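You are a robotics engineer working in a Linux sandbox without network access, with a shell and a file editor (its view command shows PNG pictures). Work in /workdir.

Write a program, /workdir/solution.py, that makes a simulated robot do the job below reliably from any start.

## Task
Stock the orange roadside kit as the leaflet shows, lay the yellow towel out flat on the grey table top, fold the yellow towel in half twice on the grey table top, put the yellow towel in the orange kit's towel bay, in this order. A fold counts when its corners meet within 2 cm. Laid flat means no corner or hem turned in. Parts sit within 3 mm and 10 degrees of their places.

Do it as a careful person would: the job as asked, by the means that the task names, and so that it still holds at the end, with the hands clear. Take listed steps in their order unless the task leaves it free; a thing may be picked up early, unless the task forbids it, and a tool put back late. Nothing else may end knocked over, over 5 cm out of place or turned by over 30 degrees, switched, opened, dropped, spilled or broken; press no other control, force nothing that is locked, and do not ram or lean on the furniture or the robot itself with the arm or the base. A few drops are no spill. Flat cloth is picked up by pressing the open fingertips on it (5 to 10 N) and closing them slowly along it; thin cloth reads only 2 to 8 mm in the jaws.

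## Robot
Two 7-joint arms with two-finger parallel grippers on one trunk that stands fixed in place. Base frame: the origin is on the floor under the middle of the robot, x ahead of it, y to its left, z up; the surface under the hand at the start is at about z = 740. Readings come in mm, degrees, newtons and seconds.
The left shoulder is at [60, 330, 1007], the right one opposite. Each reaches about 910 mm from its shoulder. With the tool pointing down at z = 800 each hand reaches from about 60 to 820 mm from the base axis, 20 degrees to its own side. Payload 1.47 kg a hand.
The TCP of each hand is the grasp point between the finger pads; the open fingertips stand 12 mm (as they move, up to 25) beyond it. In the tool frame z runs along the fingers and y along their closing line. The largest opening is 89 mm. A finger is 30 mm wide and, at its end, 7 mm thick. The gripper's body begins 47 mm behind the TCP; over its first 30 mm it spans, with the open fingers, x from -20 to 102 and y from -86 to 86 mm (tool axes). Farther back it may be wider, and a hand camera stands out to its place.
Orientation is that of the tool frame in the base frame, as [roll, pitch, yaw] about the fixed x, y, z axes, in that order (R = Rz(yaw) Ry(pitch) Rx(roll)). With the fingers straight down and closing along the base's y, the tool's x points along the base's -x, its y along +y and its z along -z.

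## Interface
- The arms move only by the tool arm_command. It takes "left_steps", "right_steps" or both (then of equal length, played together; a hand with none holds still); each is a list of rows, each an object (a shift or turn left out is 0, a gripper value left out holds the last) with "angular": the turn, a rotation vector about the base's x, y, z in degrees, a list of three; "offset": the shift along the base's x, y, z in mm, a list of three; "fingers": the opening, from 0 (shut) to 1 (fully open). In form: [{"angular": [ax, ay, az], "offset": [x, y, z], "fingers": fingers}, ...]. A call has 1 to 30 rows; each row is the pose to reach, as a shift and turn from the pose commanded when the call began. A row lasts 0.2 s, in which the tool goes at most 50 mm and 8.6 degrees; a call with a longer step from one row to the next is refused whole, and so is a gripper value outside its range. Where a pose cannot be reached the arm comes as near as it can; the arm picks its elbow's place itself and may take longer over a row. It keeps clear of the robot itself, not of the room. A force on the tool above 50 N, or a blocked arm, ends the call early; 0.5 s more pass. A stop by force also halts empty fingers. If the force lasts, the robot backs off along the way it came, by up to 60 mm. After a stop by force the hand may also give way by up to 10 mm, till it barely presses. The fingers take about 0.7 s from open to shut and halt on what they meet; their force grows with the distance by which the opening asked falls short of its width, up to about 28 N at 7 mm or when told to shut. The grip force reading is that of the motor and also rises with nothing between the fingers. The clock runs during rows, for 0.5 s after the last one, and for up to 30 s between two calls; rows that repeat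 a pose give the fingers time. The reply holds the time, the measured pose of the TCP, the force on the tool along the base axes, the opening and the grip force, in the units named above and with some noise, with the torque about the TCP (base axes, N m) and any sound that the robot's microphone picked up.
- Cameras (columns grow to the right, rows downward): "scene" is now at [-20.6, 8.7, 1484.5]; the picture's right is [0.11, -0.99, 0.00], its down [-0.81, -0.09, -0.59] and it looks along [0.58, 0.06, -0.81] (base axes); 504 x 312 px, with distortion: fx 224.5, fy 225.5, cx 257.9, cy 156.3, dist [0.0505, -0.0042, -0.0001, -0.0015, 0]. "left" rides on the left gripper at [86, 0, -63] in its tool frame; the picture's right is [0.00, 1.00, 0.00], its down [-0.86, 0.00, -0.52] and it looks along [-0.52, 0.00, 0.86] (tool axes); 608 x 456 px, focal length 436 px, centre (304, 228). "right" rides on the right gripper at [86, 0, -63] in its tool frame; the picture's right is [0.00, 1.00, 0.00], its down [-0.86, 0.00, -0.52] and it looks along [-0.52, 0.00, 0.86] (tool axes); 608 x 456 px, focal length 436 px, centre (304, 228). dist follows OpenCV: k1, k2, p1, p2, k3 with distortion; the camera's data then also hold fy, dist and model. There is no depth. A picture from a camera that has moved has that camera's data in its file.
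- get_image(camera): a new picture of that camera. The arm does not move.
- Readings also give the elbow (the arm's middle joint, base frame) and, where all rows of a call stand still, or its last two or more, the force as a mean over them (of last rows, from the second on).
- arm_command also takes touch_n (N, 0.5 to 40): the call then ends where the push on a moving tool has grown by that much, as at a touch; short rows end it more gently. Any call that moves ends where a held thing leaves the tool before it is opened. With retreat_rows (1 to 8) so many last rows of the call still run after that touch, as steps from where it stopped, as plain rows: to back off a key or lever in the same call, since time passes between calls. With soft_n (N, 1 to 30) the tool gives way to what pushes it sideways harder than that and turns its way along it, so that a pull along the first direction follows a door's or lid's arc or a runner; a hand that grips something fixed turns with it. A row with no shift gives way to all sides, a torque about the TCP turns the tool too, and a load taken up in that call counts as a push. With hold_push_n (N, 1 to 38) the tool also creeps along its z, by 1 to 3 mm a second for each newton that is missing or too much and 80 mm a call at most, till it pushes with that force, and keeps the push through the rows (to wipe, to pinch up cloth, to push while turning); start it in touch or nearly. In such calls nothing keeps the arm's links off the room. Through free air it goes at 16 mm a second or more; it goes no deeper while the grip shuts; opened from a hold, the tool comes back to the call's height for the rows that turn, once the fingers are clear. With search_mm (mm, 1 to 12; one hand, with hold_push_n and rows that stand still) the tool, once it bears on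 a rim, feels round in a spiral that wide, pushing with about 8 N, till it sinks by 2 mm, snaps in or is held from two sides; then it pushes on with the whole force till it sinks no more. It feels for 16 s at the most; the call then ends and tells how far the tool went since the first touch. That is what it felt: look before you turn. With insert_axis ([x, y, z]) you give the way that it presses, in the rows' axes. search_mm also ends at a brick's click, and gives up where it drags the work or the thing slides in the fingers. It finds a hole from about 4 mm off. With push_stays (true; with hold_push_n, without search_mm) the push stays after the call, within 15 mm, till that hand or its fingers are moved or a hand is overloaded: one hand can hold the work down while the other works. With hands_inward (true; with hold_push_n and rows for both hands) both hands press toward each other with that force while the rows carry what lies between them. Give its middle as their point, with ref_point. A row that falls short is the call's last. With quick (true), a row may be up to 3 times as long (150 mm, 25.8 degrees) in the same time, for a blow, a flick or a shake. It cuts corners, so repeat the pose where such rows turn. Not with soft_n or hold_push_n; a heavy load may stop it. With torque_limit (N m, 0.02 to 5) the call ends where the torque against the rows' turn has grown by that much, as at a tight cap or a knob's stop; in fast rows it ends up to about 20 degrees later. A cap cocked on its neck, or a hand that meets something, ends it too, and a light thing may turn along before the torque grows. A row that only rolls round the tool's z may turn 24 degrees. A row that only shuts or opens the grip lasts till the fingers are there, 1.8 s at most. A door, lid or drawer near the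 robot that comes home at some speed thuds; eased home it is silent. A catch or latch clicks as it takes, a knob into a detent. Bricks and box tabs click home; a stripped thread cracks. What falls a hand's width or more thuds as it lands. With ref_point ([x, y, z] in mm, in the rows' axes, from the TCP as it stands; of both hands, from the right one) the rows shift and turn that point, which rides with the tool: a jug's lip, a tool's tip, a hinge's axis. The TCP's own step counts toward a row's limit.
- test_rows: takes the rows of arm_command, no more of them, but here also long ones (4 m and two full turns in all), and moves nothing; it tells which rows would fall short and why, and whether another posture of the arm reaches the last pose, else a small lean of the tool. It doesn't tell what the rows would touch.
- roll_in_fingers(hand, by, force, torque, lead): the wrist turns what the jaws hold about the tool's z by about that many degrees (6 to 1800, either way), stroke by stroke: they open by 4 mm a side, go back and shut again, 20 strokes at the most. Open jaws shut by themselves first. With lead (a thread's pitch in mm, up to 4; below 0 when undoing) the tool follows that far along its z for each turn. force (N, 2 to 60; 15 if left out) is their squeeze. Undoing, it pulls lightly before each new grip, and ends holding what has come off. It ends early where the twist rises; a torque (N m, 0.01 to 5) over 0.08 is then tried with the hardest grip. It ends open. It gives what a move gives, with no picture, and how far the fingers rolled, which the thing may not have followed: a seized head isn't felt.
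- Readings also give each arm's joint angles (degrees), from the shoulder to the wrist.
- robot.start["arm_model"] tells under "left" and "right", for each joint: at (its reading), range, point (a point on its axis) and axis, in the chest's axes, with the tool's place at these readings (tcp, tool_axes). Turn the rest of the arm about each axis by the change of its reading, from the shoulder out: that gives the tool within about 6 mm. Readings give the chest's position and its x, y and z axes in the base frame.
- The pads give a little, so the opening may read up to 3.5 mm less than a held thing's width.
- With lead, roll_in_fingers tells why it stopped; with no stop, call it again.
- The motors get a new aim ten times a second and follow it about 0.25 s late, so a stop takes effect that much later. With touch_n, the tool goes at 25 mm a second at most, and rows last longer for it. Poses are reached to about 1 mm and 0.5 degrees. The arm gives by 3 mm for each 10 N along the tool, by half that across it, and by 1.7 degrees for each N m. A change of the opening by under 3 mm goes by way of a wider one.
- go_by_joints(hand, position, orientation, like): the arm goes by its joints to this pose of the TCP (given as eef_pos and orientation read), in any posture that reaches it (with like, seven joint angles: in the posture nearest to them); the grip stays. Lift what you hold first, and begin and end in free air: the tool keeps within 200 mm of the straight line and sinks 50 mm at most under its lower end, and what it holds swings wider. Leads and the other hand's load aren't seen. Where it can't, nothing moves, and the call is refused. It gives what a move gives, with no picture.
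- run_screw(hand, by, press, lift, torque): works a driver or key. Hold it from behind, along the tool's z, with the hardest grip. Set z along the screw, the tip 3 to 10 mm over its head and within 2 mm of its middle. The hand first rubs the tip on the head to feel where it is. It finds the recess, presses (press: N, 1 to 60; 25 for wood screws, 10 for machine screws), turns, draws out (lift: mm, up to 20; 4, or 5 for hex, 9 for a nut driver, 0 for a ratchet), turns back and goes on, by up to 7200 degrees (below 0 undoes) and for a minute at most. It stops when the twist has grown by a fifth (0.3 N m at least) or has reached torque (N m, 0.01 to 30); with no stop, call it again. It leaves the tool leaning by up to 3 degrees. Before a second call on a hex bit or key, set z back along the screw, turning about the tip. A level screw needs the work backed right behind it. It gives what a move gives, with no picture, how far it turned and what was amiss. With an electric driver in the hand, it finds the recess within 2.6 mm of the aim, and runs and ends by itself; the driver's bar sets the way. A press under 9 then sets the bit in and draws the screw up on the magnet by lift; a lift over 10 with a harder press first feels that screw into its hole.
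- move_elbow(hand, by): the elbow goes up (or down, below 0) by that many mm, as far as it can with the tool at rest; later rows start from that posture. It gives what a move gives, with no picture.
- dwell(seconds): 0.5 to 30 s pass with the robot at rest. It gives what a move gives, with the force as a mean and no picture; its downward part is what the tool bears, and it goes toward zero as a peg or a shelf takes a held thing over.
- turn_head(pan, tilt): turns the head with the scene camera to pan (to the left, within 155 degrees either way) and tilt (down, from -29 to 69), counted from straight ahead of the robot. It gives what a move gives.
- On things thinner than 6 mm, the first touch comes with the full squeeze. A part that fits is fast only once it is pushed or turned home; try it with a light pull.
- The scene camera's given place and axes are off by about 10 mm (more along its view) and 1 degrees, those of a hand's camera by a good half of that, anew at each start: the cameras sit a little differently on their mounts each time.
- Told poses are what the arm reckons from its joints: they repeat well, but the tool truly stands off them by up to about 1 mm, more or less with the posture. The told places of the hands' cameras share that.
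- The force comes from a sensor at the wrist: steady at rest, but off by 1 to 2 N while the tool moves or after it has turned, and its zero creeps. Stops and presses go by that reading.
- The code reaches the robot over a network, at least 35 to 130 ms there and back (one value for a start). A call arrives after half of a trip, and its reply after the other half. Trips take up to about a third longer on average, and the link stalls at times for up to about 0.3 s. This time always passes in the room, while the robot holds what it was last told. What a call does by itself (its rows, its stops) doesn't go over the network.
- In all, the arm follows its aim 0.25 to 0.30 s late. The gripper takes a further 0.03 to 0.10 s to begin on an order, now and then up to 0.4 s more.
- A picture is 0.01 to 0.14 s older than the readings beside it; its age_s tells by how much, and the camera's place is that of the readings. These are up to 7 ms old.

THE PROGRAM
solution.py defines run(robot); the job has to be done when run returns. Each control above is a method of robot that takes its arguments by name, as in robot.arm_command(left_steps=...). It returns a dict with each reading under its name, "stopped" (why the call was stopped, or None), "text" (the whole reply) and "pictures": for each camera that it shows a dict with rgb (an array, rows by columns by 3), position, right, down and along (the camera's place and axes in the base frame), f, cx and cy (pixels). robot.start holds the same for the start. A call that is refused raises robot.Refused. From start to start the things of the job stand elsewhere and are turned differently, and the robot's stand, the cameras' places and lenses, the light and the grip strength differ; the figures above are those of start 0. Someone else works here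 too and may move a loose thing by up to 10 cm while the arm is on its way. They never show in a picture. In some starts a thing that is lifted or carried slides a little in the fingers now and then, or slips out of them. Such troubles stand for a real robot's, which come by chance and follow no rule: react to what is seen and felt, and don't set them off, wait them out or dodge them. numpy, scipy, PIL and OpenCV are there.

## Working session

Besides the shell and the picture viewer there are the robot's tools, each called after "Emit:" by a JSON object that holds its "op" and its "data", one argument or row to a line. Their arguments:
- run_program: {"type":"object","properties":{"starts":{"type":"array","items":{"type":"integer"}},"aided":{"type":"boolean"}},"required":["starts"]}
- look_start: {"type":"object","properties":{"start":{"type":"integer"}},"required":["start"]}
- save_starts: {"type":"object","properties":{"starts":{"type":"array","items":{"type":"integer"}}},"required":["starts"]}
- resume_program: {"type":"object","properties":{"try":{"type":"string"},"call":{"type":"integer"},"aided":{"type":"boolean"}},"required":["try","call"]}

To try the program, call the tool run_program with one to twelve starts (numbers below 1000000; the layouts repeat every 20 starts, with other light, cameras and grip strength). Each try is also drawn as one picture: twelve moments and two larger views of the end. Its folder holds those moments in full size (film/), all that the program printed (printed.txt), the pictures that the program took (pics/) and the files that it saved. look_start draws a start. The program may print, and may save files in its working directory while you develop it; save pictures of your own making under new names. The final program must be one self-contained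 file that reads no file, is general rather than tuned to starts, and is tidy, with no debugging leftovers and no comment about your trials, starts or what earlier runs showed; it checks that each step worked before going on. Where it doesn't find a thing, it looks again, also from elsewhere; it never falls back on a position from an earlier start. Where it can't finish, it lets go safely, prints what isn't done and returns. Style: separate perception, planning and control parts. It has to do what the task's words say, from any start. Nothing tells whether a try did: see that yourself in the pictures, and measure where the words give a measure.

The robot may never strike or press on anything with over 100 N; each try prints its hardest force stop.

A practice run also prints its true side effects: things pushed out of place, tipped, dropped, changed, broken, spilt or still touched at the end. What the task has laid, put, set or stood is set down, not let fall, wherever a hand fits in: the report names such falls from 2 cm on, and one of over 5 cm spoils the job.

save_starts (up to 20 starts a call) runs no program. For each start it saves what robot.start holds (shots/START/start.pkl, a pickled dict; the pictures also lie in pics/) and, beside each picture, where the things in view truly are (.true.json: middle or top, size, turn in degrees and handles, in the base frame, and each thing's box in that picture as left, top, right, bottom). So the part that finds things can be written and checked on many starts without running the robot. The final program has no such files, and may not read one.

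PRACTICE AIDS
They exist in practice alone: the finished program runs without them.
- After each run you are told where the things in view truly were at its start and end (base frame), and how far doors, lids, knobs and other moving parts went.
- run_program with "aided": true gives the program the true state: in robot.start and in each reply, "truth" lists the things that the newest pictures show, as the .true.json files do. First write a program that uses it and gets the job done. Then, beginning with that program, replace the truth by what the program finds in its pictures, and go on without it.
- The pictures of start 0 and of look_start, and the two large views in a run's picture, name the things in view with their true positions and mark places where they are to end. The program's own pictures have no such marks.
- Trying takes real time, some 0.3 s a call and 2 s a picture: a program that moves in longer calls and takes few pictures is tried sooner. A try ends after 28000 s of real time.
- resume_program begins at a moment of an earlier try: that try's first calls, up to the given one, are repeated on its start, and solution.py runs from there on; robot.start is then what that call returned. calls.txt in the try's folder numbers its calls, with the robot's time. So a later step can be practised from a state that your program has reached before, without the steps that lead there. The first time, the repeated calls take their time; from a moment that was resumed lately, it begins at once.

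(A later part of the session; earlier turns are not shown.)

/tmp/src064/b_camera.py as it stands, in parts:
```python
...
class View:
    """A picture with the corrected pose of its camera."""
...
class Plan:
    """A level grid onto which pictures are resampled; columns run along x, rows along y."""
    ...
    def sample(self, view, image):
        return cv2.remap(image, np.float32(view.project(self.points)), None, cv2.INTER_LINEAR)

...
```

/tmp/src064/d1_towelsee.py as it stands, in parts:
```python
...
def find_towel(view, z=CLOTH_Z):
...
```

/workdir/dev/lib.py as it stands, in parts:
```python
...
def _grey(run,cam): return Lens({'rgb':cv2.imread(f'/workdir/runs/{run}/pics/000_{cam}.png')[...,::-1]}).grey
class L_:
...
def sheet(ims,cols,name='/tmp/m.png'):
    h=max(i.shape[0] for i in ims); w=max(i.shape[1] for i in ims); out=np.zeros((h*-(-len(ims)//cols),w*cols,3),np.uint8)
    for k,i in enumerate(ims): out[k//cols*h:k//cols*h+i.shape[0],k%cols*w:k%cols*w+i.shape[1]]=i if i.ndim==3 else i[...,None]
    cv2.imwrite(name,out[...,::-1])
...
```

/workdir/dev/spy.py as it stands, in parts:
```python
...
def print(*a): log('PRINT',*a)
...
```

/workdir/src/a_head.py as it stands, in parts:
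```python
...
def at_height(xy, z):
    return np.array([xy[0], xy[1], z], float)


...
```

Emit:
{"op": "run_program", "data": {
  "starts": [1001,1002,1003,1005,1007,1008,1012,1013,1015,1017,1018,1019]
}}

```text
start 1001: the program ran to its end; ended at 2431 s after 1440 calls; force stops 0; side effects: none; picture: runs/064_start1001/film.png
truly, at the start (base frame, mm): green grease pot middle [578.0, -351.0, 767.0], turned -106.0 degrees; red tape roll middle [473.0, -478.0, 749.0], turned -105.0 degrees; spare wheel bearing middle [736.0, -181.0, 750.0], turned 29.0 degrees; yellow paste bottle middle [526.0, -158.0, 774.0], turned -83.0 degrees; gold wheel nut middle [679.0, -165.0, 755.0], turned -118.0 degrees; gold wheel nut middle [602.0, -467.0, 755.0], turned 33.0 degrees; blue penlight middle [409.0, -297.0, 787.0], turned 34.0 degrees; yellow towel middle [516.0, 7.0, 756.0], its own corners [[595.0, 84.0, 741.0], [591.0, -76.0, 741.0], [500.0, -109.0, 741.0], [454.0, 24.0, 741.0]], 36% lying open; grey table top top [720.0, -5.0, 740.0], turned -90.0 degrees; orange kit's towel bay top [507.0, 305.0, 744.0], turned -90.0 degrees; orange kit tray middle [572.0, 305.0, 750.0], turned -90.0 degrees; spares board middle [529.0, -314.0, 744.0], turned -89.0 degrees; roadside kit leaflet middle [928.0, -2.0, 873.0], turned -100.0 degrees
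truly, at the end (base frame, mm): green grease pot middle [700.0, 371.0, 762.0], turned -89.0 degrees; red tape roll middle [701.0, 306.0, 753.0], turned -9.0 degrees; spare wheel bearing middle [701.0, 239.0, 754.0], turned 91.0 degrees; yellow paste bottle middle [638.0, 387.0, 778.0], turned -88.0 degrees; gold wheel nut middle [638.0, 346.0, 759.0], turned -29.0 degrees; gold wheel nut middle [638.0, 304.0, 759.0], turned 31.0 degrees; gold wheel nut middle [638.0, 263.0, 759.0], turned -90.0 degrees; blue penlight middle [638.0, 221.0, 782.0], turned 99.0 degrees; yellow towel middle [523.0, -14.0, 744.0], its own corners [[679.0, -155.0, 741.0], [386.0, -154.0, 752.0], [400.0, 127.0, 745.0], [641.0, 128.0, 744.0]], 90% lying open; grey table top top [720.0, -5.0, 740.0], turned -90.0 degrees; orange kit's towel bay top [507.0, 305.0, 744.0], turned -90.0 degrees; spares board middle [529.0, -314.0, 744.0], turned -89.0 degrees; orange kit tray middle [572.0, 305.0, 750.0], turned -90.0 degrees
Setback: the bearing is no longer where it was seen.
Setback: no wheel nut is in sight and within reach.
Setback: the corners of a fold do not meet.
Setback: the towel could not be pinched well.
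Setback: the towel does not lie flat.
Not done: lay the towel out flat, fold the towel twice, put the towel in its bay.

start 1002: the program ran to its end; ended at 1953 s after 1216 calls; force stops 0; side effects: none; picture: runs/064_start1002/film.png
truly, at the start (base frame, mm): green grease pot middle [588.0, -332.0, 767.0], turned 27.0 degrees; red tape roll middle [429.0, -367.0, 758.0], turned 158.0 degrees; spare wheel bearing middle [484.0, -242.0, 759.0], turned -76.0 degrees; yellow paste bottle middle [344.0, -83.0, 774.0], turned -177.0 degrees; gold wheel nut middle [621.0, -482.0, 755.0], turned -116.0 degrees; gold wheel nut middle [407.0, -224.0, 764.0], turned 39.0 degrees; gold wheel nut middle [410.0, -311.0, 764.0], turned -16.0 degrees; blue penlight middle [639.0, -426.0, 778.0], turned -99.0 degrees; yellow towel middle [491.0, 2.0, 754.0], its own corners [[581.0, 94.0, 741.0], [600.0, -55.0, 741.0], [433.0, -148.0, 741.0], [416.0, 10.0, 741.0]], 44% lying open; grey table top top [620.0, -5.0, 740.0], turned -90.0 degrees; orange kit's towel bay top [407.0, 305.0, 744.0], turned -90.0 degrees; spares board middle [443.0, -294.0, 744.0], turned -91.0 degrees; orange kit tray middle [472.0, 305.0, 750.0], turned -90.0 degrees
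truly, at the end (base frame, mm): green grease pot middle [600.0, 371.0, 762.0], turned -89.0 degrees; red tape roll middle [600.0, 306.0, 753.0], turned -124.0 degrees; spare wheel bearing middle [599.0, 240.0, 754.0], turned -40.0 degrees; yellow paste bottle middle [539.0, 388.0, 778.0], turned -88.0 degrees; gold wheel nut middle [537.0, 264.0, 759.0], turned -31.0 degrees; gold wheel nut middle [538.0, 306.0, 759.0], turned 29.0 degrees; gold wheel nut middle [538.0, 346.0, 759.0], turned 89.0 degrees; blue penlight middle [536.0, 223.0, 782.0], turned -26.0 degrees; yellow towel middle [399.0, 299.0, 748.0], its own corners [[331.0, 237.0, 745.0], [326.0, 235.0, 752.0], [326.0, 230.0, 745.0], [345.0, 246.0, 750.0]], 28% lying open; grey table top top [620.0, -5.0, 740.0], turned -90.0 degrees; orange kit's towel bay top [406.0, 309.0, 744.0], turned -91.0 degrees; spares board middle [442.0, -300.0, 744.0], turned -89.0 degrees; orange kit tray middle [471.0, 308.0, 750.0], turned -91.0 degrees
Setback: the bearing has slipped out of the fingers.
Setback: the wheel nut has slipped out of the fingers.
Setback: the wheel nut has slipped out of the fingers.
Setback: the wheel nut is no longer where it was seen.
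Setback: the corners of a fold do not meet.
The job is done.

start 1003: the program ran to its end; ended at 992 s after 594 calls; force stops 0; side effects: none; picture: runs/064_start1003/film.png
truly, at the start (base frame, mm): green grease pot middle [360.0, -131.0, 767.0], turned -153.0 degrees; red tape roll middle [735.0, -154.0, 749.0], turned 143.0 degrees; spare wheel bearing middle [548.0, -105.0, 755.0], turned -11.0 degrees; yellow paste bottle middle [380.0, -61.0, 774.0], turned -9.0 degrees; gold wheel nut middle [333.0, -30.0, 755.0], turned 85.0 degrees; gold wheel nut middle [669.0, -311.0, 755.0], turned -129.0 degrees; gold wheel nut middle [354.0, -320.0, 750.0], turned 3.0 degrees; blue penlight middle [458.0, -239.0, 787.0], turned 173.0 degrees; yellow towel middle [480.0, 109.0, 756.0], its own corners [[562.0, 193.0, 741.0], [574.0, 42.0, 741.0], [484.0, 6.0, 750.0], [382.0, 142.0, 741.0]], 37% lying open; grey table top top [620.0, 95.0, 740.0], turned -90.0 degrees; orange kit's towel bay top [407.0, 405.0, 744.0], turned -90.0 degrees; spares board middle [460.0, -205.0, 744.0], turned -90.0 degrees; orange kit tray middle [472.0, 405.0, 750.0], turned -90.0 degrees
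truly, at the end (base frame, mm): green grease pot middle [599.0, 471.0, 762.0], turned -95.0 degrees; red tape roll middle [600.0, 406.0, 753.0], turned -159.0 degrees; spare wheel bearing middle [601.0, 339.0, 754.0], turned -9.0 degrees; yellow paste bottle middle [537.0, 487.0, 778.0], turned -95.0 degrees; gold wheel nut middle [538.0, 403.0, 759.0], turned -148.0 degrees; gold wheel nut middle [538.0, 444.0, 759.0], turned -31.0 degrees; gold wheel nut middle [538.0, 364.0, 759.0], turned -148.0 degrees; blue penlight middle [538.0, 321.0, 782.0], turned -125.0 degrees; yellow towel middle [397.0, 395.0, 748.0], its own corners [[329.0, 328.0, 745.0], [324.0, 330.0, 750.0], [324.0, 324.0, 748.0], [330.0, 326.0, 746.0]], 26% lying open; grey table top top [620.0, 95.0, 740.0], turned -90.0 degrees; orange kit's towel bay top [407.0, 405.0, 744.0], turned -90.0 degrees; orange kit tray middle [472.0, 405.0, 750.0], turned -90.0 degrees; spares board middle [460.0, -205.0, 744.0], turned -90.0 degrees
The job is done.

start 1005: the program ran to its end; ended at 2406 s after 1446 calls; force stops 0; side effects: none; picture: runs/064_start1005/film.png
truly, at the start (base frame, mm): green grease pot middle [397.0, -115.0, 767.0], turned 21.0 degrees; red tape roll middle [497.0, -63.0, 757.0], turned -146.0 degrees; spare wheel bearing middle [264.0, 55.0, 750.0], turned 27.0 degrees; yellow paste bottle middle [618.0, 74.0, 774.0], turned 30.0 degrees; gold wheel nut middle [597.0, -225.0, 750.0], turned -100.0 degrees; gold wheel nut middle [584.0, -294.0, 755.0], turned -58.0 degrees; gold wheel nut middle [305.0, -207.0, 764.0], turned -139.0 degrees; blue penlight middle [349.0, -17.0, 778.0], turned -103.0 degrees; yellow towel middle [359.0,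 169.0, 755.0], its own corners [[401.0, 273.0, 741.0], [469.0, 135.0, 741.0], [397.0, 80.0, 741.0], [286.0, 141.0, 741.0]], 38% lying open; grey table top top [570.0, 145.0, 740.0], turned -90.0 degrees; orange kit's towel bay top [357.0, 455.0, 744.0], turned -90.0 degrees; spares board middle [410.0, -155.0, 744.0], turned -90.0 degrees; orange kit tray middle [422.0, 455.0, 750.0], turned -90.0 degrees; roadside kit leaflet middle [785.0, 76.0, 873.0], turned -83.0 degrees
truly, at the end (base frame, mm): green grease pot middle [552.0, 520.0, 762.0], turned -92.0 degrees; red tape roll middle [552.0, 455.0, 753.0], turned -135.0 degrees; spare wheel bearing middle [552.0, 387.0, 754.0], turned 152.0 degrees; yellow paste bottle middle [490.0, 536.0, 778.0], turned -92.0 degrees; gold wheel nut middle [491.0, 411.0, 759.0], turned 151.0 degrees; gold wheel nut middle [491.0, 452.0, 759.0], turned 91.0 degrees; gold wheel nut middle [491.0, 494.0, 759.0], turned -30.0 degrees; blue penlight middle [492.0, 370.0, 782.0], turned -57.0 degrees; yellow towel middle [359.0, 119.0, 741.0], its own corners [[463.0, -56.0, 741.0], [522.0, 232.0, 753.0], [307.0, 274.0, 746.0], [238.0, 8.0, 755.0]], 89% lying open; grey table top top [570.0, 145.0, 740.0], turned -90.0 degrees; orange kit's towel bay top [359.0, 453.0, 744.0], turned -90.0 degrees; orange kit tray middle [424.0, 453.0, 750.0], turned -90.0 degrees
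Setback: the bearing has slipped out of the fingers.
Setback: the towel could not be pinched well.
Setback: the towel slipped out of a hand.
Setback: the towel does not lie flat.
Setback: the towel does not lie flat.
Not done: lay the towel out flat, fold the towel twice, put the towel in its bay.

start 1007: the program ran to its end; ended at 2428 s after 1379 calls; force stops 0; side effects: none; picture: runs/064_start1007/film.png
truly, at the start (base frame, mm): green grease pot middle [681.0, -303.0, 758.0], turned 155.0 degrees; red tape roll middle [255.0, -162.0, 755.0], turned -179.0 degrees; spare wheel bearing middle [270.0, -37.0, 750.0], turned 64.0 degrees; yellow paste bottle middle [397.0, -273.0, 783.0], turned -135.0 degrees; gold wheel nut middle [348.0, -263.0, 764.0], turned 139.0 degrees; gold wheel nut middle [302.0, -368.0, 755.0], turned -156.0 degrees; gold wheel nut middle [410.0, -125.0, 755.0], turned 91.0 degrees; blue penlight middle [227.0, -268.0, 778.0], turned -131.0 degrees; yellow towel middle [427.0, 68.0, 755.0], its own corners [[470.0, 178.0, 741.0], [535.0, 40.0, 741.0], [467.0, -21.0, 741.0], [351.0, 42.0, 741.0]], 36% lying open; grey table top top [570.0, 45.0, 740.0], turned -90.0 degrees; orange kit's towel bay top [357.0, 355.0, 744.0], turned -90.0 degrees; spares board middle [410.0, -255.0, 744.0], turned -90.0 degrees; roadside kit leaflet middle [738.0, -7.0, 873.0], turned -110.0 degrees; orange kit tray middle [422.0, 355.0, 750.0], turned -90.0 degrees
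truly, at the end (base frame, mm): green grease pot middle [550.0, 421.0, 762.0], turned -86.0 degrees; red tape roll middle [550.0, 356.0, 753.0], turned -176.0 degrees; spare wheel bearing middle [551.0, 289.0, 754.0], turned 125.0 degrees; yellow paste bottle middle [488.0, 437.0, 778.0], turned -88.0 degrees; gold wheel nut middle [488.0, 394.0, 759.0], turned -150.0 degrees; gold wheel nut middle [489.0, 313.0, 759.0], turned 31.0 degrees; gold wheel nut middle [489.0, 354.0, 759.0], turned -150.0 degrees; blue penlight middle [489.0, 272.0, 782.0], turned -68.0 degrees; yellow towel middle [495.0, 28.0, 746.0], its own corners [[336.0, -25.0, 746.0], [543.0, -64.0, 743.0], [425.0, 48.0, 741.0], [492.0, 212.0, 752.0]], 59% lying open; grey table top top [570.0, 45.0, 740.0], turned -90.0 degrees; orange kit's towel bay top [357.0, 355.0, 744.0], turned -90.0 degrees; orange kit tray middle [422.0, 355.0, 750.0], turned -90.0 degrees; spares board middle [410.0, -255.0, 744.0], turned -90.0 degrees
Setback: the wheel nut has slipped out of the fingers.
Setback: the towel could not be pinched well.
Setback: the corners of a fold do not meet.
Setback: the towel does not lie flat.
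Not done: lay the towel out flat, fold the towel twice, put the towel in its bay.

start 1008: the program ran to its end; ended at 1640 s after 980 calls; force stops 0; side effects: none; picture: runs/064_start1008/film.png
truly, at the start (base frame, mm): green grease pot middle [339.0, -279.0, 767.0], turned 130.0 degrees; red tape roll middle [535.0, -138.0, 758.0], turned -79.0 degrees; spare wheel bearing middle [321.0, 10.0, 750.0], turned 149.0 degrees; yellow paste bottle middle [405.0, -321.0, 774.0], turned -164.0 degrees; gold wheel nut middle [520.0, -320.0, 750.0], turned -10.0 degrees; gold wheel nut middle [340.0, -352.0, 755.0], turned 171.0 degrees; gold wheel nut middle [630.0, -75.0, 755.0], turned -84.0 degrees; blue penlight middle [766.0, -190.0, 778.0], turned 150.0 degrees; yellow towel middle [541.0, 106.0, 755.0], its own corners [[571.0, 213.0, 741.0], [652.0, 84.0, 741.0], [589.0, 23.0, 741.0], [483.0, 90.0, 741.0]], 36% lying open; grey table top top [620.0, 95.0, 740.0], turned -90.0 degrees; orange kit's towel bay top [407.0, 405.0, 744.0], turned -90.0 degrees; orange kit tray middle [472.0, 405.0, 750.0], turned -90.0 degrees; spares board middle [460.0, -205.0, 744.0], turned -90.0 degrees; roadside kit leaflet middle [799.0, 148.0, 873.0], turned -104.0 degrees
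truly, at the end (base frame, mm): green grease pot middle [601.0, 470.0, 762.0], turned -90.0 degrees; red tape roll middle [600.0, 404.0, 753.0], turned -21.0 degrees; spare wheel bearing middle [600.0, 339.0, 754.0], turned -167.0 degrees; yellow paste bottle middle [539.0, 487.0, 778.0], turned -87.0 degrees; gold wheel nut middle [537.0, 363.0, 759.0], turned -149.0 degrees; gold wheel nut middle [538.0, 404.0, 759.0], turned -31.0 degrees; gold wheel nut middle [539.0, 445.0, 759.0], turned 90.0 degrees; blue penlight middle [537.0, 322.0, 782.0], turned -137.0 degrees; yellow towel middle [400.0, 403.0, 748.0], its own corners [[332.0, 337.0, 750.0], [330.0, 331.0, 748.0], [330.0, 333.0, 747.0], [332.0, 335.0, 745.0]], 26% lying open; grey table top top [620.0, 95.0, 740.0], turned -90.0 degrees; orange kit's towel bay top [407.0, 405.0, 744.0], turned -90.0 degrees; orange kit tray middle [472.0, 405.0, 750.0], turned -90.0 degrees; spares board middle [460.0, -205.0, 744.0], turned -90.0 degrees
Setback: the towel could not be pinched well.
The job is done.

start 1012: the program ran to its end; ended at 1298 s after 781 calls; force stops 0; side effects: none; picture: runs/064_start1012/film.png
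truly, at the start (base frame, mm): green grease pot middle [751.0, -209.0, 758.0], turned -3.0 degrees; red tape roll middle [413.0, -391.0, 757.0], turned -178.0 degrees; spare wheel bearing middle [321.0, -131.0, 750.0], turned -147.0 degrees; yellow paste bottle middle [486.0, -438.0, 774.0], turned 33.0 degrees; gold wheel nut middle [567.0, -169.0, 755.0], turned 152.0 degrees; gold wheel nut middle [646.0, -406.0, 755.0], turned 134.0 degrees; gold wheel nut middle [266.0, -248.0, 750.0], turned 92.0 degrees; blue penlight middle [344.0, -327.0, 787.0], turned -12.0 degrees; yellow towel middle [474.0, 57.0, 756.0], its own corners [[542.0, 142.0, 741.0], [553.0, -10.0, 741.0], [453.0, -64.0, 741.0], [408.0, 129.0, 741.0]], 34% lying open; grey table top top [620.0, -5.0, 740.0], turned -90.0 degrees; orange kit's towel bay top [407.0, 305.0, 744.0], turned -90.0 degrees; spares board middle [452.0, -303.0, 744.0], turned -91.0 degrees; orange kit tray middle [472.0, 305.0, 750.0], turned -90.0 degrees; roadside kit leaflet middle [807.0, 82.0, 873.0], turned -81.0 degrees
truly, at the end (base frame, mm): green grease pot middle [601.0, 372.0, 762.0], turned -91.0 degrees; red tape roll middle [601.0, 305.0, 753.0], turned -30.0 degrees; spare wheel bearing middle [600.0, 239.0, 754.0], turned -99.0 degrees; yellow paste bottle middle [538.0, 388.0, 778.0], turned -91.0 degrees; gold wheel nut middle [537.0, 345.0, 759.0], turned -151.0 degrees; gold wheel nut middle [538.0, 305.0, 759.0], turned -91.0 degrees; gold wheel nut middle [538.0, 263.0, 759.0], turned -150.0 degrees; blue penlight middle [538.0, 222.0, 782.0], turned 63.0 degrees; yellow towel middle [399.0, 301.0, 748.0], its own corners [[329.0, 232.0, 749.0], [331.0, 229.0, 748.0], [330.0, 231.0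, 747.0], [330.0, 232.0, 745.0]], 26% lying open; grey table top top [620.0, -5.0, 740.0], turned -90.0 degrees; orange kit's towel bay top [407.0, 305.0, 744.0], turned -90.0 degrees; spares board middle [452.0, -303.0, 744.0], turned -91.0 degrees; orange kit tray middle [472.0, 305.0, 750.0], turned -90.0 degrees
Setback: the wheel nut has slipped out of the fingers.
Setback: the wheel nut has slipped out of the fingers.
The job is done.

start 1013: the program ran to its end; ended at 2443 s after 1370 calls; force stops 0; side effects: none; picture: runs/064_start1013/film.png
truly, at the start (base frame, mm): green grease pot middle [636.0, -362.0, 758.0], turned -41.0 degrees; red tape roll middle [482.0, -519.0, 749.0], turned 171.0 degrees; spare wheel bearing middle [704.0, -338.0, 750.0], turned -8.0 degrees; yellow paste bottle middle [498.0, -236.0, 752.0], turned -180.0 degrees; gold wheel nut middle [383.0, -208.0, 755.0], turned -157.0 degrees; gold wheel nut middle [337.0, -235.0, 755.0], turned -163.0 degrees; gold wheel nut middle [430.0, -438.0, 764.0], turned 125.0 degrees; blue penlight middle [661.0, -255.0, 778.0], turned -72.0 degrees; yellow towel middle [463.0, -32.0, 754.0], its own corners [[517.0, 64.0, 741.0], [557.0, -86.0, 741.0], [487.0, -149.0, 741.0], [379.0, -27.0, 741.0]], 38% lying open; grey table top top [620.0, -55.0, 740.0], turned -90.0 degrees; orange kit's towel bay top [407.0, 255.0, 744.0], turned -90.0 degrees; orange kit tray middle [472.0, 255.0, 750.0], turned -90.0 degrees; spares board middle [460.0, -355.0, 744.0], turned -90.0 degrees; roadside kit leaflet middle [845.0, 40.0, 873.0], turned -92.0 degrees
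truly, at the end (base frame, mm): green grease pot middle [600.0, 320.0, 762.0], turned -88.0 degrees; red tape roll middle [600.0, 255.0, 753.0], turned -75.0 degrees; spare wheel bearing middle [600.0, 190.0, 754.0], turned 77.0 degrees; yellow paste bottle middle [539.0, 337.0, 778.0], turned -90.0 degrees; gold wheel nut middle [538.0, 295.0, 759.0], turned -91.0 degrees; gold wheel nut middle [538.0, 215.0, 759.0], turned 150.0 degrees; gold wheel nut middle [538.0, 254.0, 759.0], turned 150.0 degrees; blue penlight middle [538.0, 173.0, 782.0], turned -7.0 degrees; yellow towel middle [458.0, -16.0, 751.0], its own corners [[379.0, -11.0, 741.0], [502.0, 51.0, 754.0], [536.0, -145.0, 741.0], [350.0, -117.0, 758.0]], 44% lying open; grey table top top [620.0, -55.0, 740.0], turned -90.0 degrees; orange kit's towel bay top [407.0, 255.0, 744.0], turned -90.0 degrees; spares board middle [460.0, -355.0, 744.0], turned -90.0 degrees; orange kit tray middle [472.0, 255.0, 750.0], turned -90.0 degrees
Setback: the towel could not be pinched well.
Setback: a move ended early: stopped in row 3 (left hand): the held thing left the tool; the commanded pose is now the measured one.
Setback: the corners of a fold do not meet.
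Setback: the towel does not lie flat.
Not done: lay the towel out flat, fold the towel twice, put the towel in its bay.

start 1015: the program ran to its end; ended at 1249 s after 732 calls; force stops 0; side effects: none; picture: runs/064_start1015/film.png
truly, at the start (base frame, mm): green grease pot middle [728.0, -286.0, 758.0], turned 99.0 degrees; red tape roll middle [436.0, -338.0, 758.0], turned 113.0 degrees; spare wheel bearing middle [600.0, -206.0, 750.0], turned -63.0 degrees; gold wheel nut middle [327.0, -320.0, 764.0], turned 64.0 degrees; gold wheel nut middle [317.0, -477.0, 755.0], turned 76.0 degrees; gold wheel nut middle [218.0, -292.0, 750.0], turned 104.0 degrees; blue penlight middle [432.0, -247.0, 787.0], turned -47.0 degrees; yellow towel middle [436.0, -56.0, 754.0], its own corners [[478.0, 52.0, 741.0], [542.0, -93.0, 741.0], [471.0, -147.0, 741.0], [361.0, -81.0, 741.0]], 37% lying open; grey table top top [570.0, -55.0, 740.0], turned -90.0 degrees; orange kit's towel bay top [357.0, 255.0, 744.0], turned -90.0 degrees; spares board middle [397.0, -319.0, 744.0], turned -97.0 degrees; orange kit tray middle [422.0, 255.0, 750.0], turned -90.0 degrees
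truly, at the end (base frame, mm): green grease pot middle [550.0, 321.0, 762.0], turned -91.0 degrees; red tape roll middle [550.0, 256.0, 753.0], turned -144.0 degrees; spare wheel bearing middle [551.0, 189.0, 754.0], turned -7.0 degrees; yellow paste bottle middle [487.0, 336.0, 778.0], turned -92.0 degrees; gold wheel nut middle [488.0, 295.0, 759.0], turned 151.0 degrees; gold wheel nut middle [488.0, 254.0, 759.0], turned 91.0 degrees; gold wheel nut middle [489.0, 213.0, 759.0], turned 151.0 degrees; blue penlight middle [489.0, 172.0, 782.0], turned -1.0 degrees; yellow towel middle [350.0, 248.0, 748.0], its own corners [[284.0, 178.0, 746.0], [282.0, 181.0, 745.0], [282.0, 178.0, 750.0], [282.0, 175.0, 748.0]], 27% lying open; grey table top top [570.0, -55.0, 740.0], turned -90.0 degrees; orange kit's towel bay top [357.0, 255.0, 744.0], turned -90.0 degrees; spares board middle [397.0, -319.0, 744.0], turned -97.0 degrees; orange kit tray middle [422.0, 255.0, 750.0], turned -90.0 degrees
Setback: the paste bottle has slipped out of the fingers.
The job is done.

start 1017: the program ran to its end; ended at 2426 s after 1388 calls; force stops 0; side effects: none; picture: runs/064_start1017/film.png
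truly, at the start (base frame, mm): green grease pot middle [568.0, -66.0, 758.0], turned 71.0 degrees; red tape roll middle [868.0, -187.0, 749.0], turned 154.0 degrees; spare wheel bearing middle [478.0, -172.0, 759.0], turned 49.0 degrees; yellow paste bottle middle [800.0, -249.0, 774.0], turned -114.0 degrees; gold wheel nut middle [463.0, -230.0, 764.0], turned -109.0 degrees; gold wheel nut middle [651.0, -250.0, 764.0], turned -145.0 degrees; gold wheel nut middle [594.0, -370.0, 755.0], turned -96.0 degrees; blue penlight middle [545.0, -134.0, 787.0], turned -56.0 degrees; yellow towel middle [520.0, 123.0, 756.0], its own corners [[569.0, 224.0, 741.0], [622.0, 82.0, 741.0], [543.0, -1.0, 745.0], [475.0, 117.0, 741.0]], 37% lying open; grey table top top [720.0, 95.0, 740.0], turned -90.0 degrees; orange kit's towel bay top [507.0, 405.0, 744.0], turned -90.0 degrees; spares board middle [560.0, -205.0, 744.0], turned -90.0 degrees; orange kit tray middle [572.0, 405.0, 750.0], turned -90.0 degrees
truly, at the end (base frame, mm): green grease pot middle [700.0, 506.0, 762.0], turned -87.0 degrees; red tape roll middle [701.0, 440.0, 753.0], turned -119.0 degrees; spare wheel bearing middle [703.0, 373.0, 754.0], turned 156.0 degrees; yellow paste bottle middle [638.0, 520.0, 778.0], turned -81.0 degrees; gold wheel nut middle [640.0, 437.0, 759.0], turned 31.0 degrees; gold wheel nut middle [639.0, 479.0, 759.0], turned -88.0 degrees; gold wheel nut middle [641.0, 396.0, 759.0], turned 31.0 degrees; blue penlight middle [641.0, 355.0, 782.0], turned -9.0 degrees; yellow towel middle [535.0, 99.0, 742.0], its own corners [[452.0, 249.0, 743.0], [457.0, -47.0, 743.0], [676.0, -49.0, 744.0], [675.0, 237.0, 741.0]], 86% lying open; grey table top top [720.0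, 95.0, 740.0], turned -90.0 degrees; orange kit's towel bay top [509.0, 434.0, 744.0], turned -88.0 degrees; orange kit tray middle [573.0, 436.0, 750.0], turned -88.0 degrees
Setback: the wheel nut is no longer where it was seen.
Setback: the corners of a fold do not meet.
Setback: the towel does not lie flat.
Setback: the towel does not lie flat.
Not done: lay the towel out flat, fold the towel twice, put the towel in its bay.

start 1018: the program ran to its end; ended at 1260 s after 766 calls; force stops 0; side effects: none; picture: runs/064_start1018/film.png
truly, at the start (base frame, mm): green grease pot middle [408.0, -102.0, 763.0], turned 2.0 degrees; red tape roll middle [271.0, -23.0, 749.0], turned -107.0 degrees; spare wheel bearing middle [704.0, -180.0, 750.0], turned 50.0 degrees; yellow paste bottle middle [478.0, -357.0, 774.0], turned 47.0 degrees; gold wheel nut middle [553.0, -259.0, 764.0], turned -60.0 degrees; gold wheel nut middle [423.0, -253.0, 764.0], turned -66.0 degrees; gold wheel nut middle [529.0, -57.0, 755.0], turned -156.0 degrees; blue penlight middle [358.0, -404.0, 778.0], turned 85.0 degrees; yellow towel middle [456.0, 123.0, 755.0], its own corners [[540.0, 189.0, 741.0], [539.0, 41.0, 741.0], [416.0, 9.0, 741.0], [394.0, 132.0, 741.0]], 37% lying open; grey table top top [570.0, 95.0, 740.0], turned -90.0 degrees; orange kit's towel bay top [357.0, 405.0, 744.0], turned -90.0 degrees; spares board middle [410.0, -205.0, 744.0], turned -90.0 degrees; orange kit tray middle [422.0, 405.0, 750.0], turned -90.0 degrees; roadside kit leaflet middle [746.0, 155.0, 873.0], turned -91.0 degrees
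truly, at the end (base frame, mm): green grease pot middle [550.0, 471.0, 762.0], turned -89.0 degrees; red tape roll middle [551.0, 405.0, 753.0], turned -33.0 degrees; spare wheel bearing middle [551.0, 339.0, 754.0], turned 132.0 degrees; yellow paste bottle middle [487.0, 486.0, 778.0], turned -92.0 degrees; gold wheel nut middle [488.0, 404.0, 759.0], turned 91.0 degrees; gold wheel nut middle [488.0, 444.0, 759.0], turned 31.0 degrees; gold wheel nut middle [488.0, 363.0, 759.0], turned -29.0 degrees; blue penlight middle [488.0, 321.0, 782.0], turned -172.0 degrees; yellow towel middle [349.0, 398.0, 748.0], its own corners [[284.0, 326.0, 746.0], [282.0, 326.0, 748.0], [278.0, 330.0, 749.0], [283.0, 329.0, 745.0]], 27% lying open; grey table top top [570.0, 95.0, 740.0], turned -90.0 degrees; orange kit's towel bay top [357.0, 405.0, 744.0], turned -90.0 degrees; orange kit tray middle [422.0, 405.0, 750.0], turned -90.0 degrees; spares board middle [410.0, -205.0, 744.0], turned -90.0 degrees
Setback: the bearing has slipped out of the fingers.
Setback: the bearing is no longer where it was seen.
The job is done.

start 1019: the program ran to its end; ended at 2435 s after 1451 calls; force stops 0; side effects: none; picture: runs/064_start1019/film.png
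truly, at the start (base frame, mm): green grease pot middle [387.0, -54.0, 759.0], turned -171.0 degrees; red tape roll middle [447.0, -409.0, 749.0], turned -8.0 degrees; spare wheel bearing middle [649.0, -236.0, 759.0], turned 7.0 degrees; yellow paste bottle middle [586.0, -131.0, 774.0], turned -123.0 degrees; gold wheel nut middle [729.0, -386.0, 755.0], turned 147.0 degrees; gold wheel nut middle [507.0, -272.0, 764.0], turned -11.0 degrees; gold wheel nut middle [418.0, -125.0, 755.0], turned 160.0 degrees; blue penlight middle [357.0, -116.0, 778.0], turned -118.0 degrees; yellow towel middle [473.0, 63.0, 755.0], its own corners [[515.0, 165.0, 741.0], [582.0, 24.0, 741.0], [515.0, -34.0, 751.0], [388.0, 40.0, 741.0]], 38% lying open; grey table top top [670.0, 45.0, 740.0], turned -90.0 degrees; orange kit's towel bay top [457.0, 355.0, 744.0], turned -90.0 degrees; spares board middle [523.0, -254.0, 744.0], turned -90.0 degrees; orange kit tray middle [522.0, 355.0, 750.0], turned -90.0 degrees
truly, at the end (base frame, mm): green grease pot middle [650.0, 421.0, 762.0], turned -92.0 degrees; red tape roll middle [651.0, 356.0, 753.0], turned 83.0 degrees; spare wheel bearing middle [651.0, 290.0, 754.0], turned 83.0 degrees; yellow paste bottle middle [589.0, 438.0, 778.0], turned -89.0 degrees; gold wheel nut middle [588.0, 315.0, 759.0], turned 90.0 degrees; gold wheel nut middle [589.0, 396.0, 759.0], turned 91.0 degrees; gold wheel nut middle [588.0, 355.0, 759.0], turned -90.0 degrees; blue penlight middle [588.0, 273.0, 782.0], turned -58.0 degrees; yellow towel middle [534.0, 45.0, 744.0], its own corners [[644.0, 196.0, 743.0], [662.0, -77.0, 741.0], [383.0, -95.0, 741.0], [419.0, 196.0, 743.0]], 87% lying open; grey table top top [670.0, 45.0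, 740.0], turned -90.0 degrees; orange kit's towel bay top [457.0, 355.0, 744.0], turned -90.0 degrees; orange kit tray middle [522.0, 355.0, 750.0], turned -90.0 degrees; spares board middle [523.0, -254.0, 744.0], turned -90.0 degrees
Setback: the corners of a fold do not meet.
Setback: a move ended early: stopped in row 30 (left hand): the held thing left the tool; the commanded pose is now the measured one.
Setback: the corners of a fold do not meet.
Setback: the towel could not be pinched well.
Setback: the towel does not lie flat.
Not done: lay the towel out flat, fold the towel twice, put the towel in its bay.
```

```bash
cd /workdir; ls runs/064_start1003; ls runs/064_start1003/pics | tail -4; tail -62 runs/064_start1003/calls.txt | head -5 | cut -c1-300; cat $(ls runs/064_start1003/pics/*.json | tail -1) | tr -d ' \n' | cut -c1-500
```

```text
calls.txt
film
film.png
pics
printed.txt
solution.py
642_left.json
642_left.png
643_right.json
643_right.png
533 914.7 s arm_command
534 917.7 s arm_command
535 921.1 s go_by_joints
536 922.9 s arm_command
537 926.2 s go_by_joints
{"position":[509.1,-84.6,1213.8],"right":[0.0004,-1.0,0.0002],"down":[-0.9714,-0.0005,-0.2374],"along":[0.2374,-0.0002,-0.9714],"f":436.1,"cx":304.0,"cy":228.0,"age_s":0.083}
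```

```bash
cd /workdir; cat > dev/u.py <<'E'
exec(open('/workdir/dev/lib.py').read())
import json,os,multiprocessing as mp
def uview(r,f):
    j=json.load(open(f)); j['rgb']=np.ascontiguousarray(cv2.imread(f[:-4]+'png')[...,::-1]); cam=f.split('_')[-1][:-5]
    return View(j,L_(_grey(r,cam),np.zeros(6)),cam!='scene')
def one(r):
    F=sorted(glob.glob(f'/workdir/runs/{r}/pics/*.json'),key=lambda f:int(os.path.basename(f).split('_')[0])); F=[f for f in F if 'true' not in f][3:]
    T=[float(l.split()[1]) for l in open(f'/workdir/runs/{r}/calls.txt') if 'get_image' in l]
    out=[]
    for i,f in enumerate(F):
        j=json.load(open(f)); a=np.array(j['along']); t=T[i] if i<len(T) else 0
        if 'left' in f and abs(a[0]-.237)<.01 and abs(a[1])<.02:
            sh=find_towel(uview(r,f))
            if sh: out.append((f,t,'L',sh.share,sh.box.size,sh.overhang,sh.gaps,sh.box.centre))
        elif 'right' in f and j['position'][2]<845 and a[0]>.45: out.append((f,t,'A'))
    return r,out
if __name__=='__main__':
    R=dict(mp.Pool(6).map(one,[os.path.basename(r) for r in sorted(glob.glob(f'/workdir/runs/{sys.argv[1]}_start*'))]))
    pickle.dump(R,open('/tmp/u.pkl','wb'))
    for r,o in R.items():
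        print(r[-4:],' '.join('A' if x[2]=='A' else (f"[{x[4][0]:.0f}x{x[4][1]:.0f} o{x[5]:.0f} g{x[6].max():.0f}]" if abs(x[4][0]-147)<15 and min(abs(x[4][1]-147),abs(x[4][1]-294))<18 and x[5]<20 and x[6].max()<30 else f"{x[3]*100:.0f}") for x in o))
E
python dev/u.py 064
```

```text
1001 14 12 17 11 13 12 20 18 14 4 12 A 4 4 A A A A [146x293 o4 g8] 40 20
1002 35 19 15 37 23 13 33 23 18 40 25 24 35 20 18 37 23 14 32 23 18 A 15 5 5 A 9 14
1003 26 20 5 29 18 6 23 20 4 A A 4 6 14
1005 15 13 19 12 11 11 20 17 3 A A A A [140x292 o6 g4] 32 7 13 40 29 8
1007 33 25 14 34 25 12 31 25 13 35 29 17 A A A A [148x298 o2 g7] 39 13 A A 11
1008 34 22 9 34 21 8 34 26 10 A [146x289 o5 g7] 30 4 A 7 11
1012 30 27 11 32 26 13 27 26 10 33 32 17 30 27 11 A A 17 19
1013 30 19 10 33 16 11 27 21 8 A A A A [142x286 o4 g3] 39 17 38 21 8 A A 14 6
1015 30 11 5 30 14 27 15 7 A 33 15 9 A 9 11
1017 19 11 6 23 8 7 16 13 5 25 19 9 6 A A 7 41 [137x143 o15 g5] 10
1018 31 23 13 33 21 11 28 24 14 35 28 18 31 23 13 A A 14 14
1019 20 16 4 24 14 7 17 16 A A 13 7 12 12 A A A A 10 A A A 44 31 8
```

```bash
cd /workdir && sed -i "s/abs(a\[0\]-.237)<.01 and abs(a\[1\])<.02/a[2]<-.998 and j['position'][2]>1100/" dev/u.py && sed -i "s/Pool(6)/Pool(8)/" dev/u.py && time python dev/u.py 064 && python - <<'E'
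import sys; sys.argv=['','']; __name__='x'
exec(open('/workdir/dev/u.py').read())
R=pickle.load(open('/tmp/u.pkl','rb')); ims=[]
for r,o in R.items():
    i=next(k for k,x in enumerate(o) if x[2]=='A' and k and o[k-1][2]=='L' and .45<o[k-1][3]<.55); j=next(k for k in range(i,len(o)) if o[k][2]=='L')
    for x in (o[i-2],o[i-1],o[j-1],o[j]):
        v=uview(r,x[0])
        if x[2]=='A': im=cv2.resize(v.rgb[60:400,134:474],(170,170))
        else: p=Plan(at_height(x[7],742),170 if x[3]>.4 else 119,742,2 if x[3]>.4 else 1.4); im=up(p.sample(v,v.rgb))[:170,:170].copy()
        cv2.putText(im,f"{r[-4:]} {x[1]:.0f}",(2,12),0,0.42,(255,0,255),1); ims.append(im)
sheet(ims,8)
E
```

```text
1001 26 34 35 19 34 35 29 35 36 29 34 35 35 21 37 10 38 36 36 36 36 25 39 52 99 [147x294 o3 g4] A [152x153 o4 g7] [143x148 o11 g10] [152x150 o4 g8] [152x155 o4 g7] [152x154 o5 g8] [152x154 o4 g8] 44 37 47 47 42 [144x280 o5 g24] 84 58 58 97 98 87 100 100 [147x297 o3 g4] A A A A 32 [146x292 o4 g7] [146x293 o4 g7] [146x292 o4 g7] 47 25 25 38 48 48 45 69 86 89
1002 26 39 39 18 37 38 33 39 40 30 39 40 27 39 40 19 39 39 33 39 40 40 40 64 83 96 [143x291 o3 g3] A [144x140 o7 g17] 14 [144x138 o7 g16] [144x140 o7 g17] [143x140 o8 g17] [143x140 o8 g17] 38 31 43 43 51 51 51 51 90 91 91 93 84 96 97 [143x290 o1 g2] A [145x148 o4 g5] [148x151 o3 g5] [149x151 o2 g5] [148x153 o3 g6] 18
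1003 24 35 35 15 35 35 29 35 35 35 35 50 77 97 [145x295 o2 g6] A A [148x150 o2 g4] [151x151 o2 g4] [151x150 o1 g5] [151x153 o1 g6] 16
1005 24 34 35 17 35 35 27 35 35 27 35 35 35 35 64 82 99 [147x297 o3 g5] A A A A [147x161 o2 g7] [145x293 o3 g6] [145x292 o4 g6] [145x293 o3 g7] 49 49 50 53 49 7 21 21 21 21 34 35 34 34 39 50 [143x289 o3 g24] 60 60 40 40 40 34 38 53 80 98 98 86 94 94 98 98 99 55 79 80 80 80 86 87
1007 21 33 35 13 33 34 25 33 35 22 33 35 35 35 53 63 97 99 77 101 103 103 [149x305 o3 g4] A A A A [148x154 o4 g6] [147x297 o4 g5] [148x299 o4 g5] [148x299 o3 g6] 48 58 58 75 79 101 103 102 83 104 80 96 103 103 85 100 102 104 [149x304 o2 g5] A A [154x153 o6 g5] 16 [153x148 o5 g5] [153x149 o6 g6] [153x149 o6 g6] 43 55 55 61
1008 14 33 34 8 33 33 22 33 34 34 34 47 70 95 86 100 101 [147x296 o2 g3] A [146x150 o2 g3] [146x289 o5 g7] [146x289 o5 g7] [146x289 o5 g7] 40 40 36 36 58 58 67 89 100 100 [147x299 o2 g7] A [147x151 o2 g5] [150x155 o1 g4] [150x153 o2 g5] [149x155 o2 g26] 20
1012 29 33 33 24 33 33 32 33 33 31 33 33 29 33 33 33 33 59 88 101 [147x301 o2 g3] A A [148x151 o2 g4] [151x154 o1 g3] [151x153 o1 g4] [150x152 o1 g3] [149x135 o1 g2]
1013 22 34 35 16 34 35 28 34 35 35 35 52 63 63 93 97 86 83 93 94 [143x293 o4 g6] A A A A 28 [143x287 o4 g3] [142x287 o4 g3] [142x286 o4 g3] [143x290 o5 g4] [143x141 o7 g9] 40 40 40 40 40 39 35 34 46 36 36 35 90 84 78 82 96 96 [145x292 o3 g4] A A [147x149 o5 g4] 14 [146x146 o5 g4] [146x148 o4 g4] [147x149 o4 g4] [147x149 o4 g4] 45 42 42 42
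1015 11 33 34 5 32 33 17 33 34 A 13 33 34 34 34 43 57 74 97 [144x293 o3 g6] A [145x149 o3 g4] [148x151 o3 g3] [148x149 o3 g3] [148x153 o2 g3] [148x145 o2 g2]
1017 22 33 34 14 33 33 26 33 34 21 33 34 18 33 33 34 34 58 83 96 [143x289 o3 g4] A A [146x148 o5 g5] 20 [146x145 o4 g6] [147x147 o4 g6] [147x146 o4 g6] 26 33 52 52 61 89 93 93 81 93 95 95 83 96 77 96 95 95 69 85 95 95 77 90 90 90 84 47 75 75 76 76 82
1018 23 35 36 15 35 36 31 35 36 27 35 36 23 35 36 36 36 55 47 46 94 97 [147x295 o3 g5] A A [147x151 o1 g4] [152x154 o1 g5] [151x152 o2 g5] [151x154 o1 g5] [151x148 o1 g4]
1019 28 34 36 23 35 36 31 35 36 36 36 53 65 92 96 96 [144x295 o3 g5] A A [144x147 o2 g17] 17 [143x144 o3 g17] [144x147 o2 g17] [144x147 o3 g18] [144x147 o3 g18] [138x131 o16 g16] 19 19 25 25 24 40 46 35 26 27 27 27 27 36 36 57 83 97 97 [144x294 o3 g3] A A A A [144x143 o7 g14] 8 [142x138 o8 g14] [145x142 o7 g14] [145x142 o7 g15] [145x142 o7 g15] 53 53 59 97 96 [145x294 o3 g5] A A A 37 [142x288 o6 g4] [142x288 o6 g4] [142x289 o5 g4] [142x288 o2 g3] 75 75 92 82 84
real	0m25.093s
user	0m46.146s
sys	0m0.691s
```

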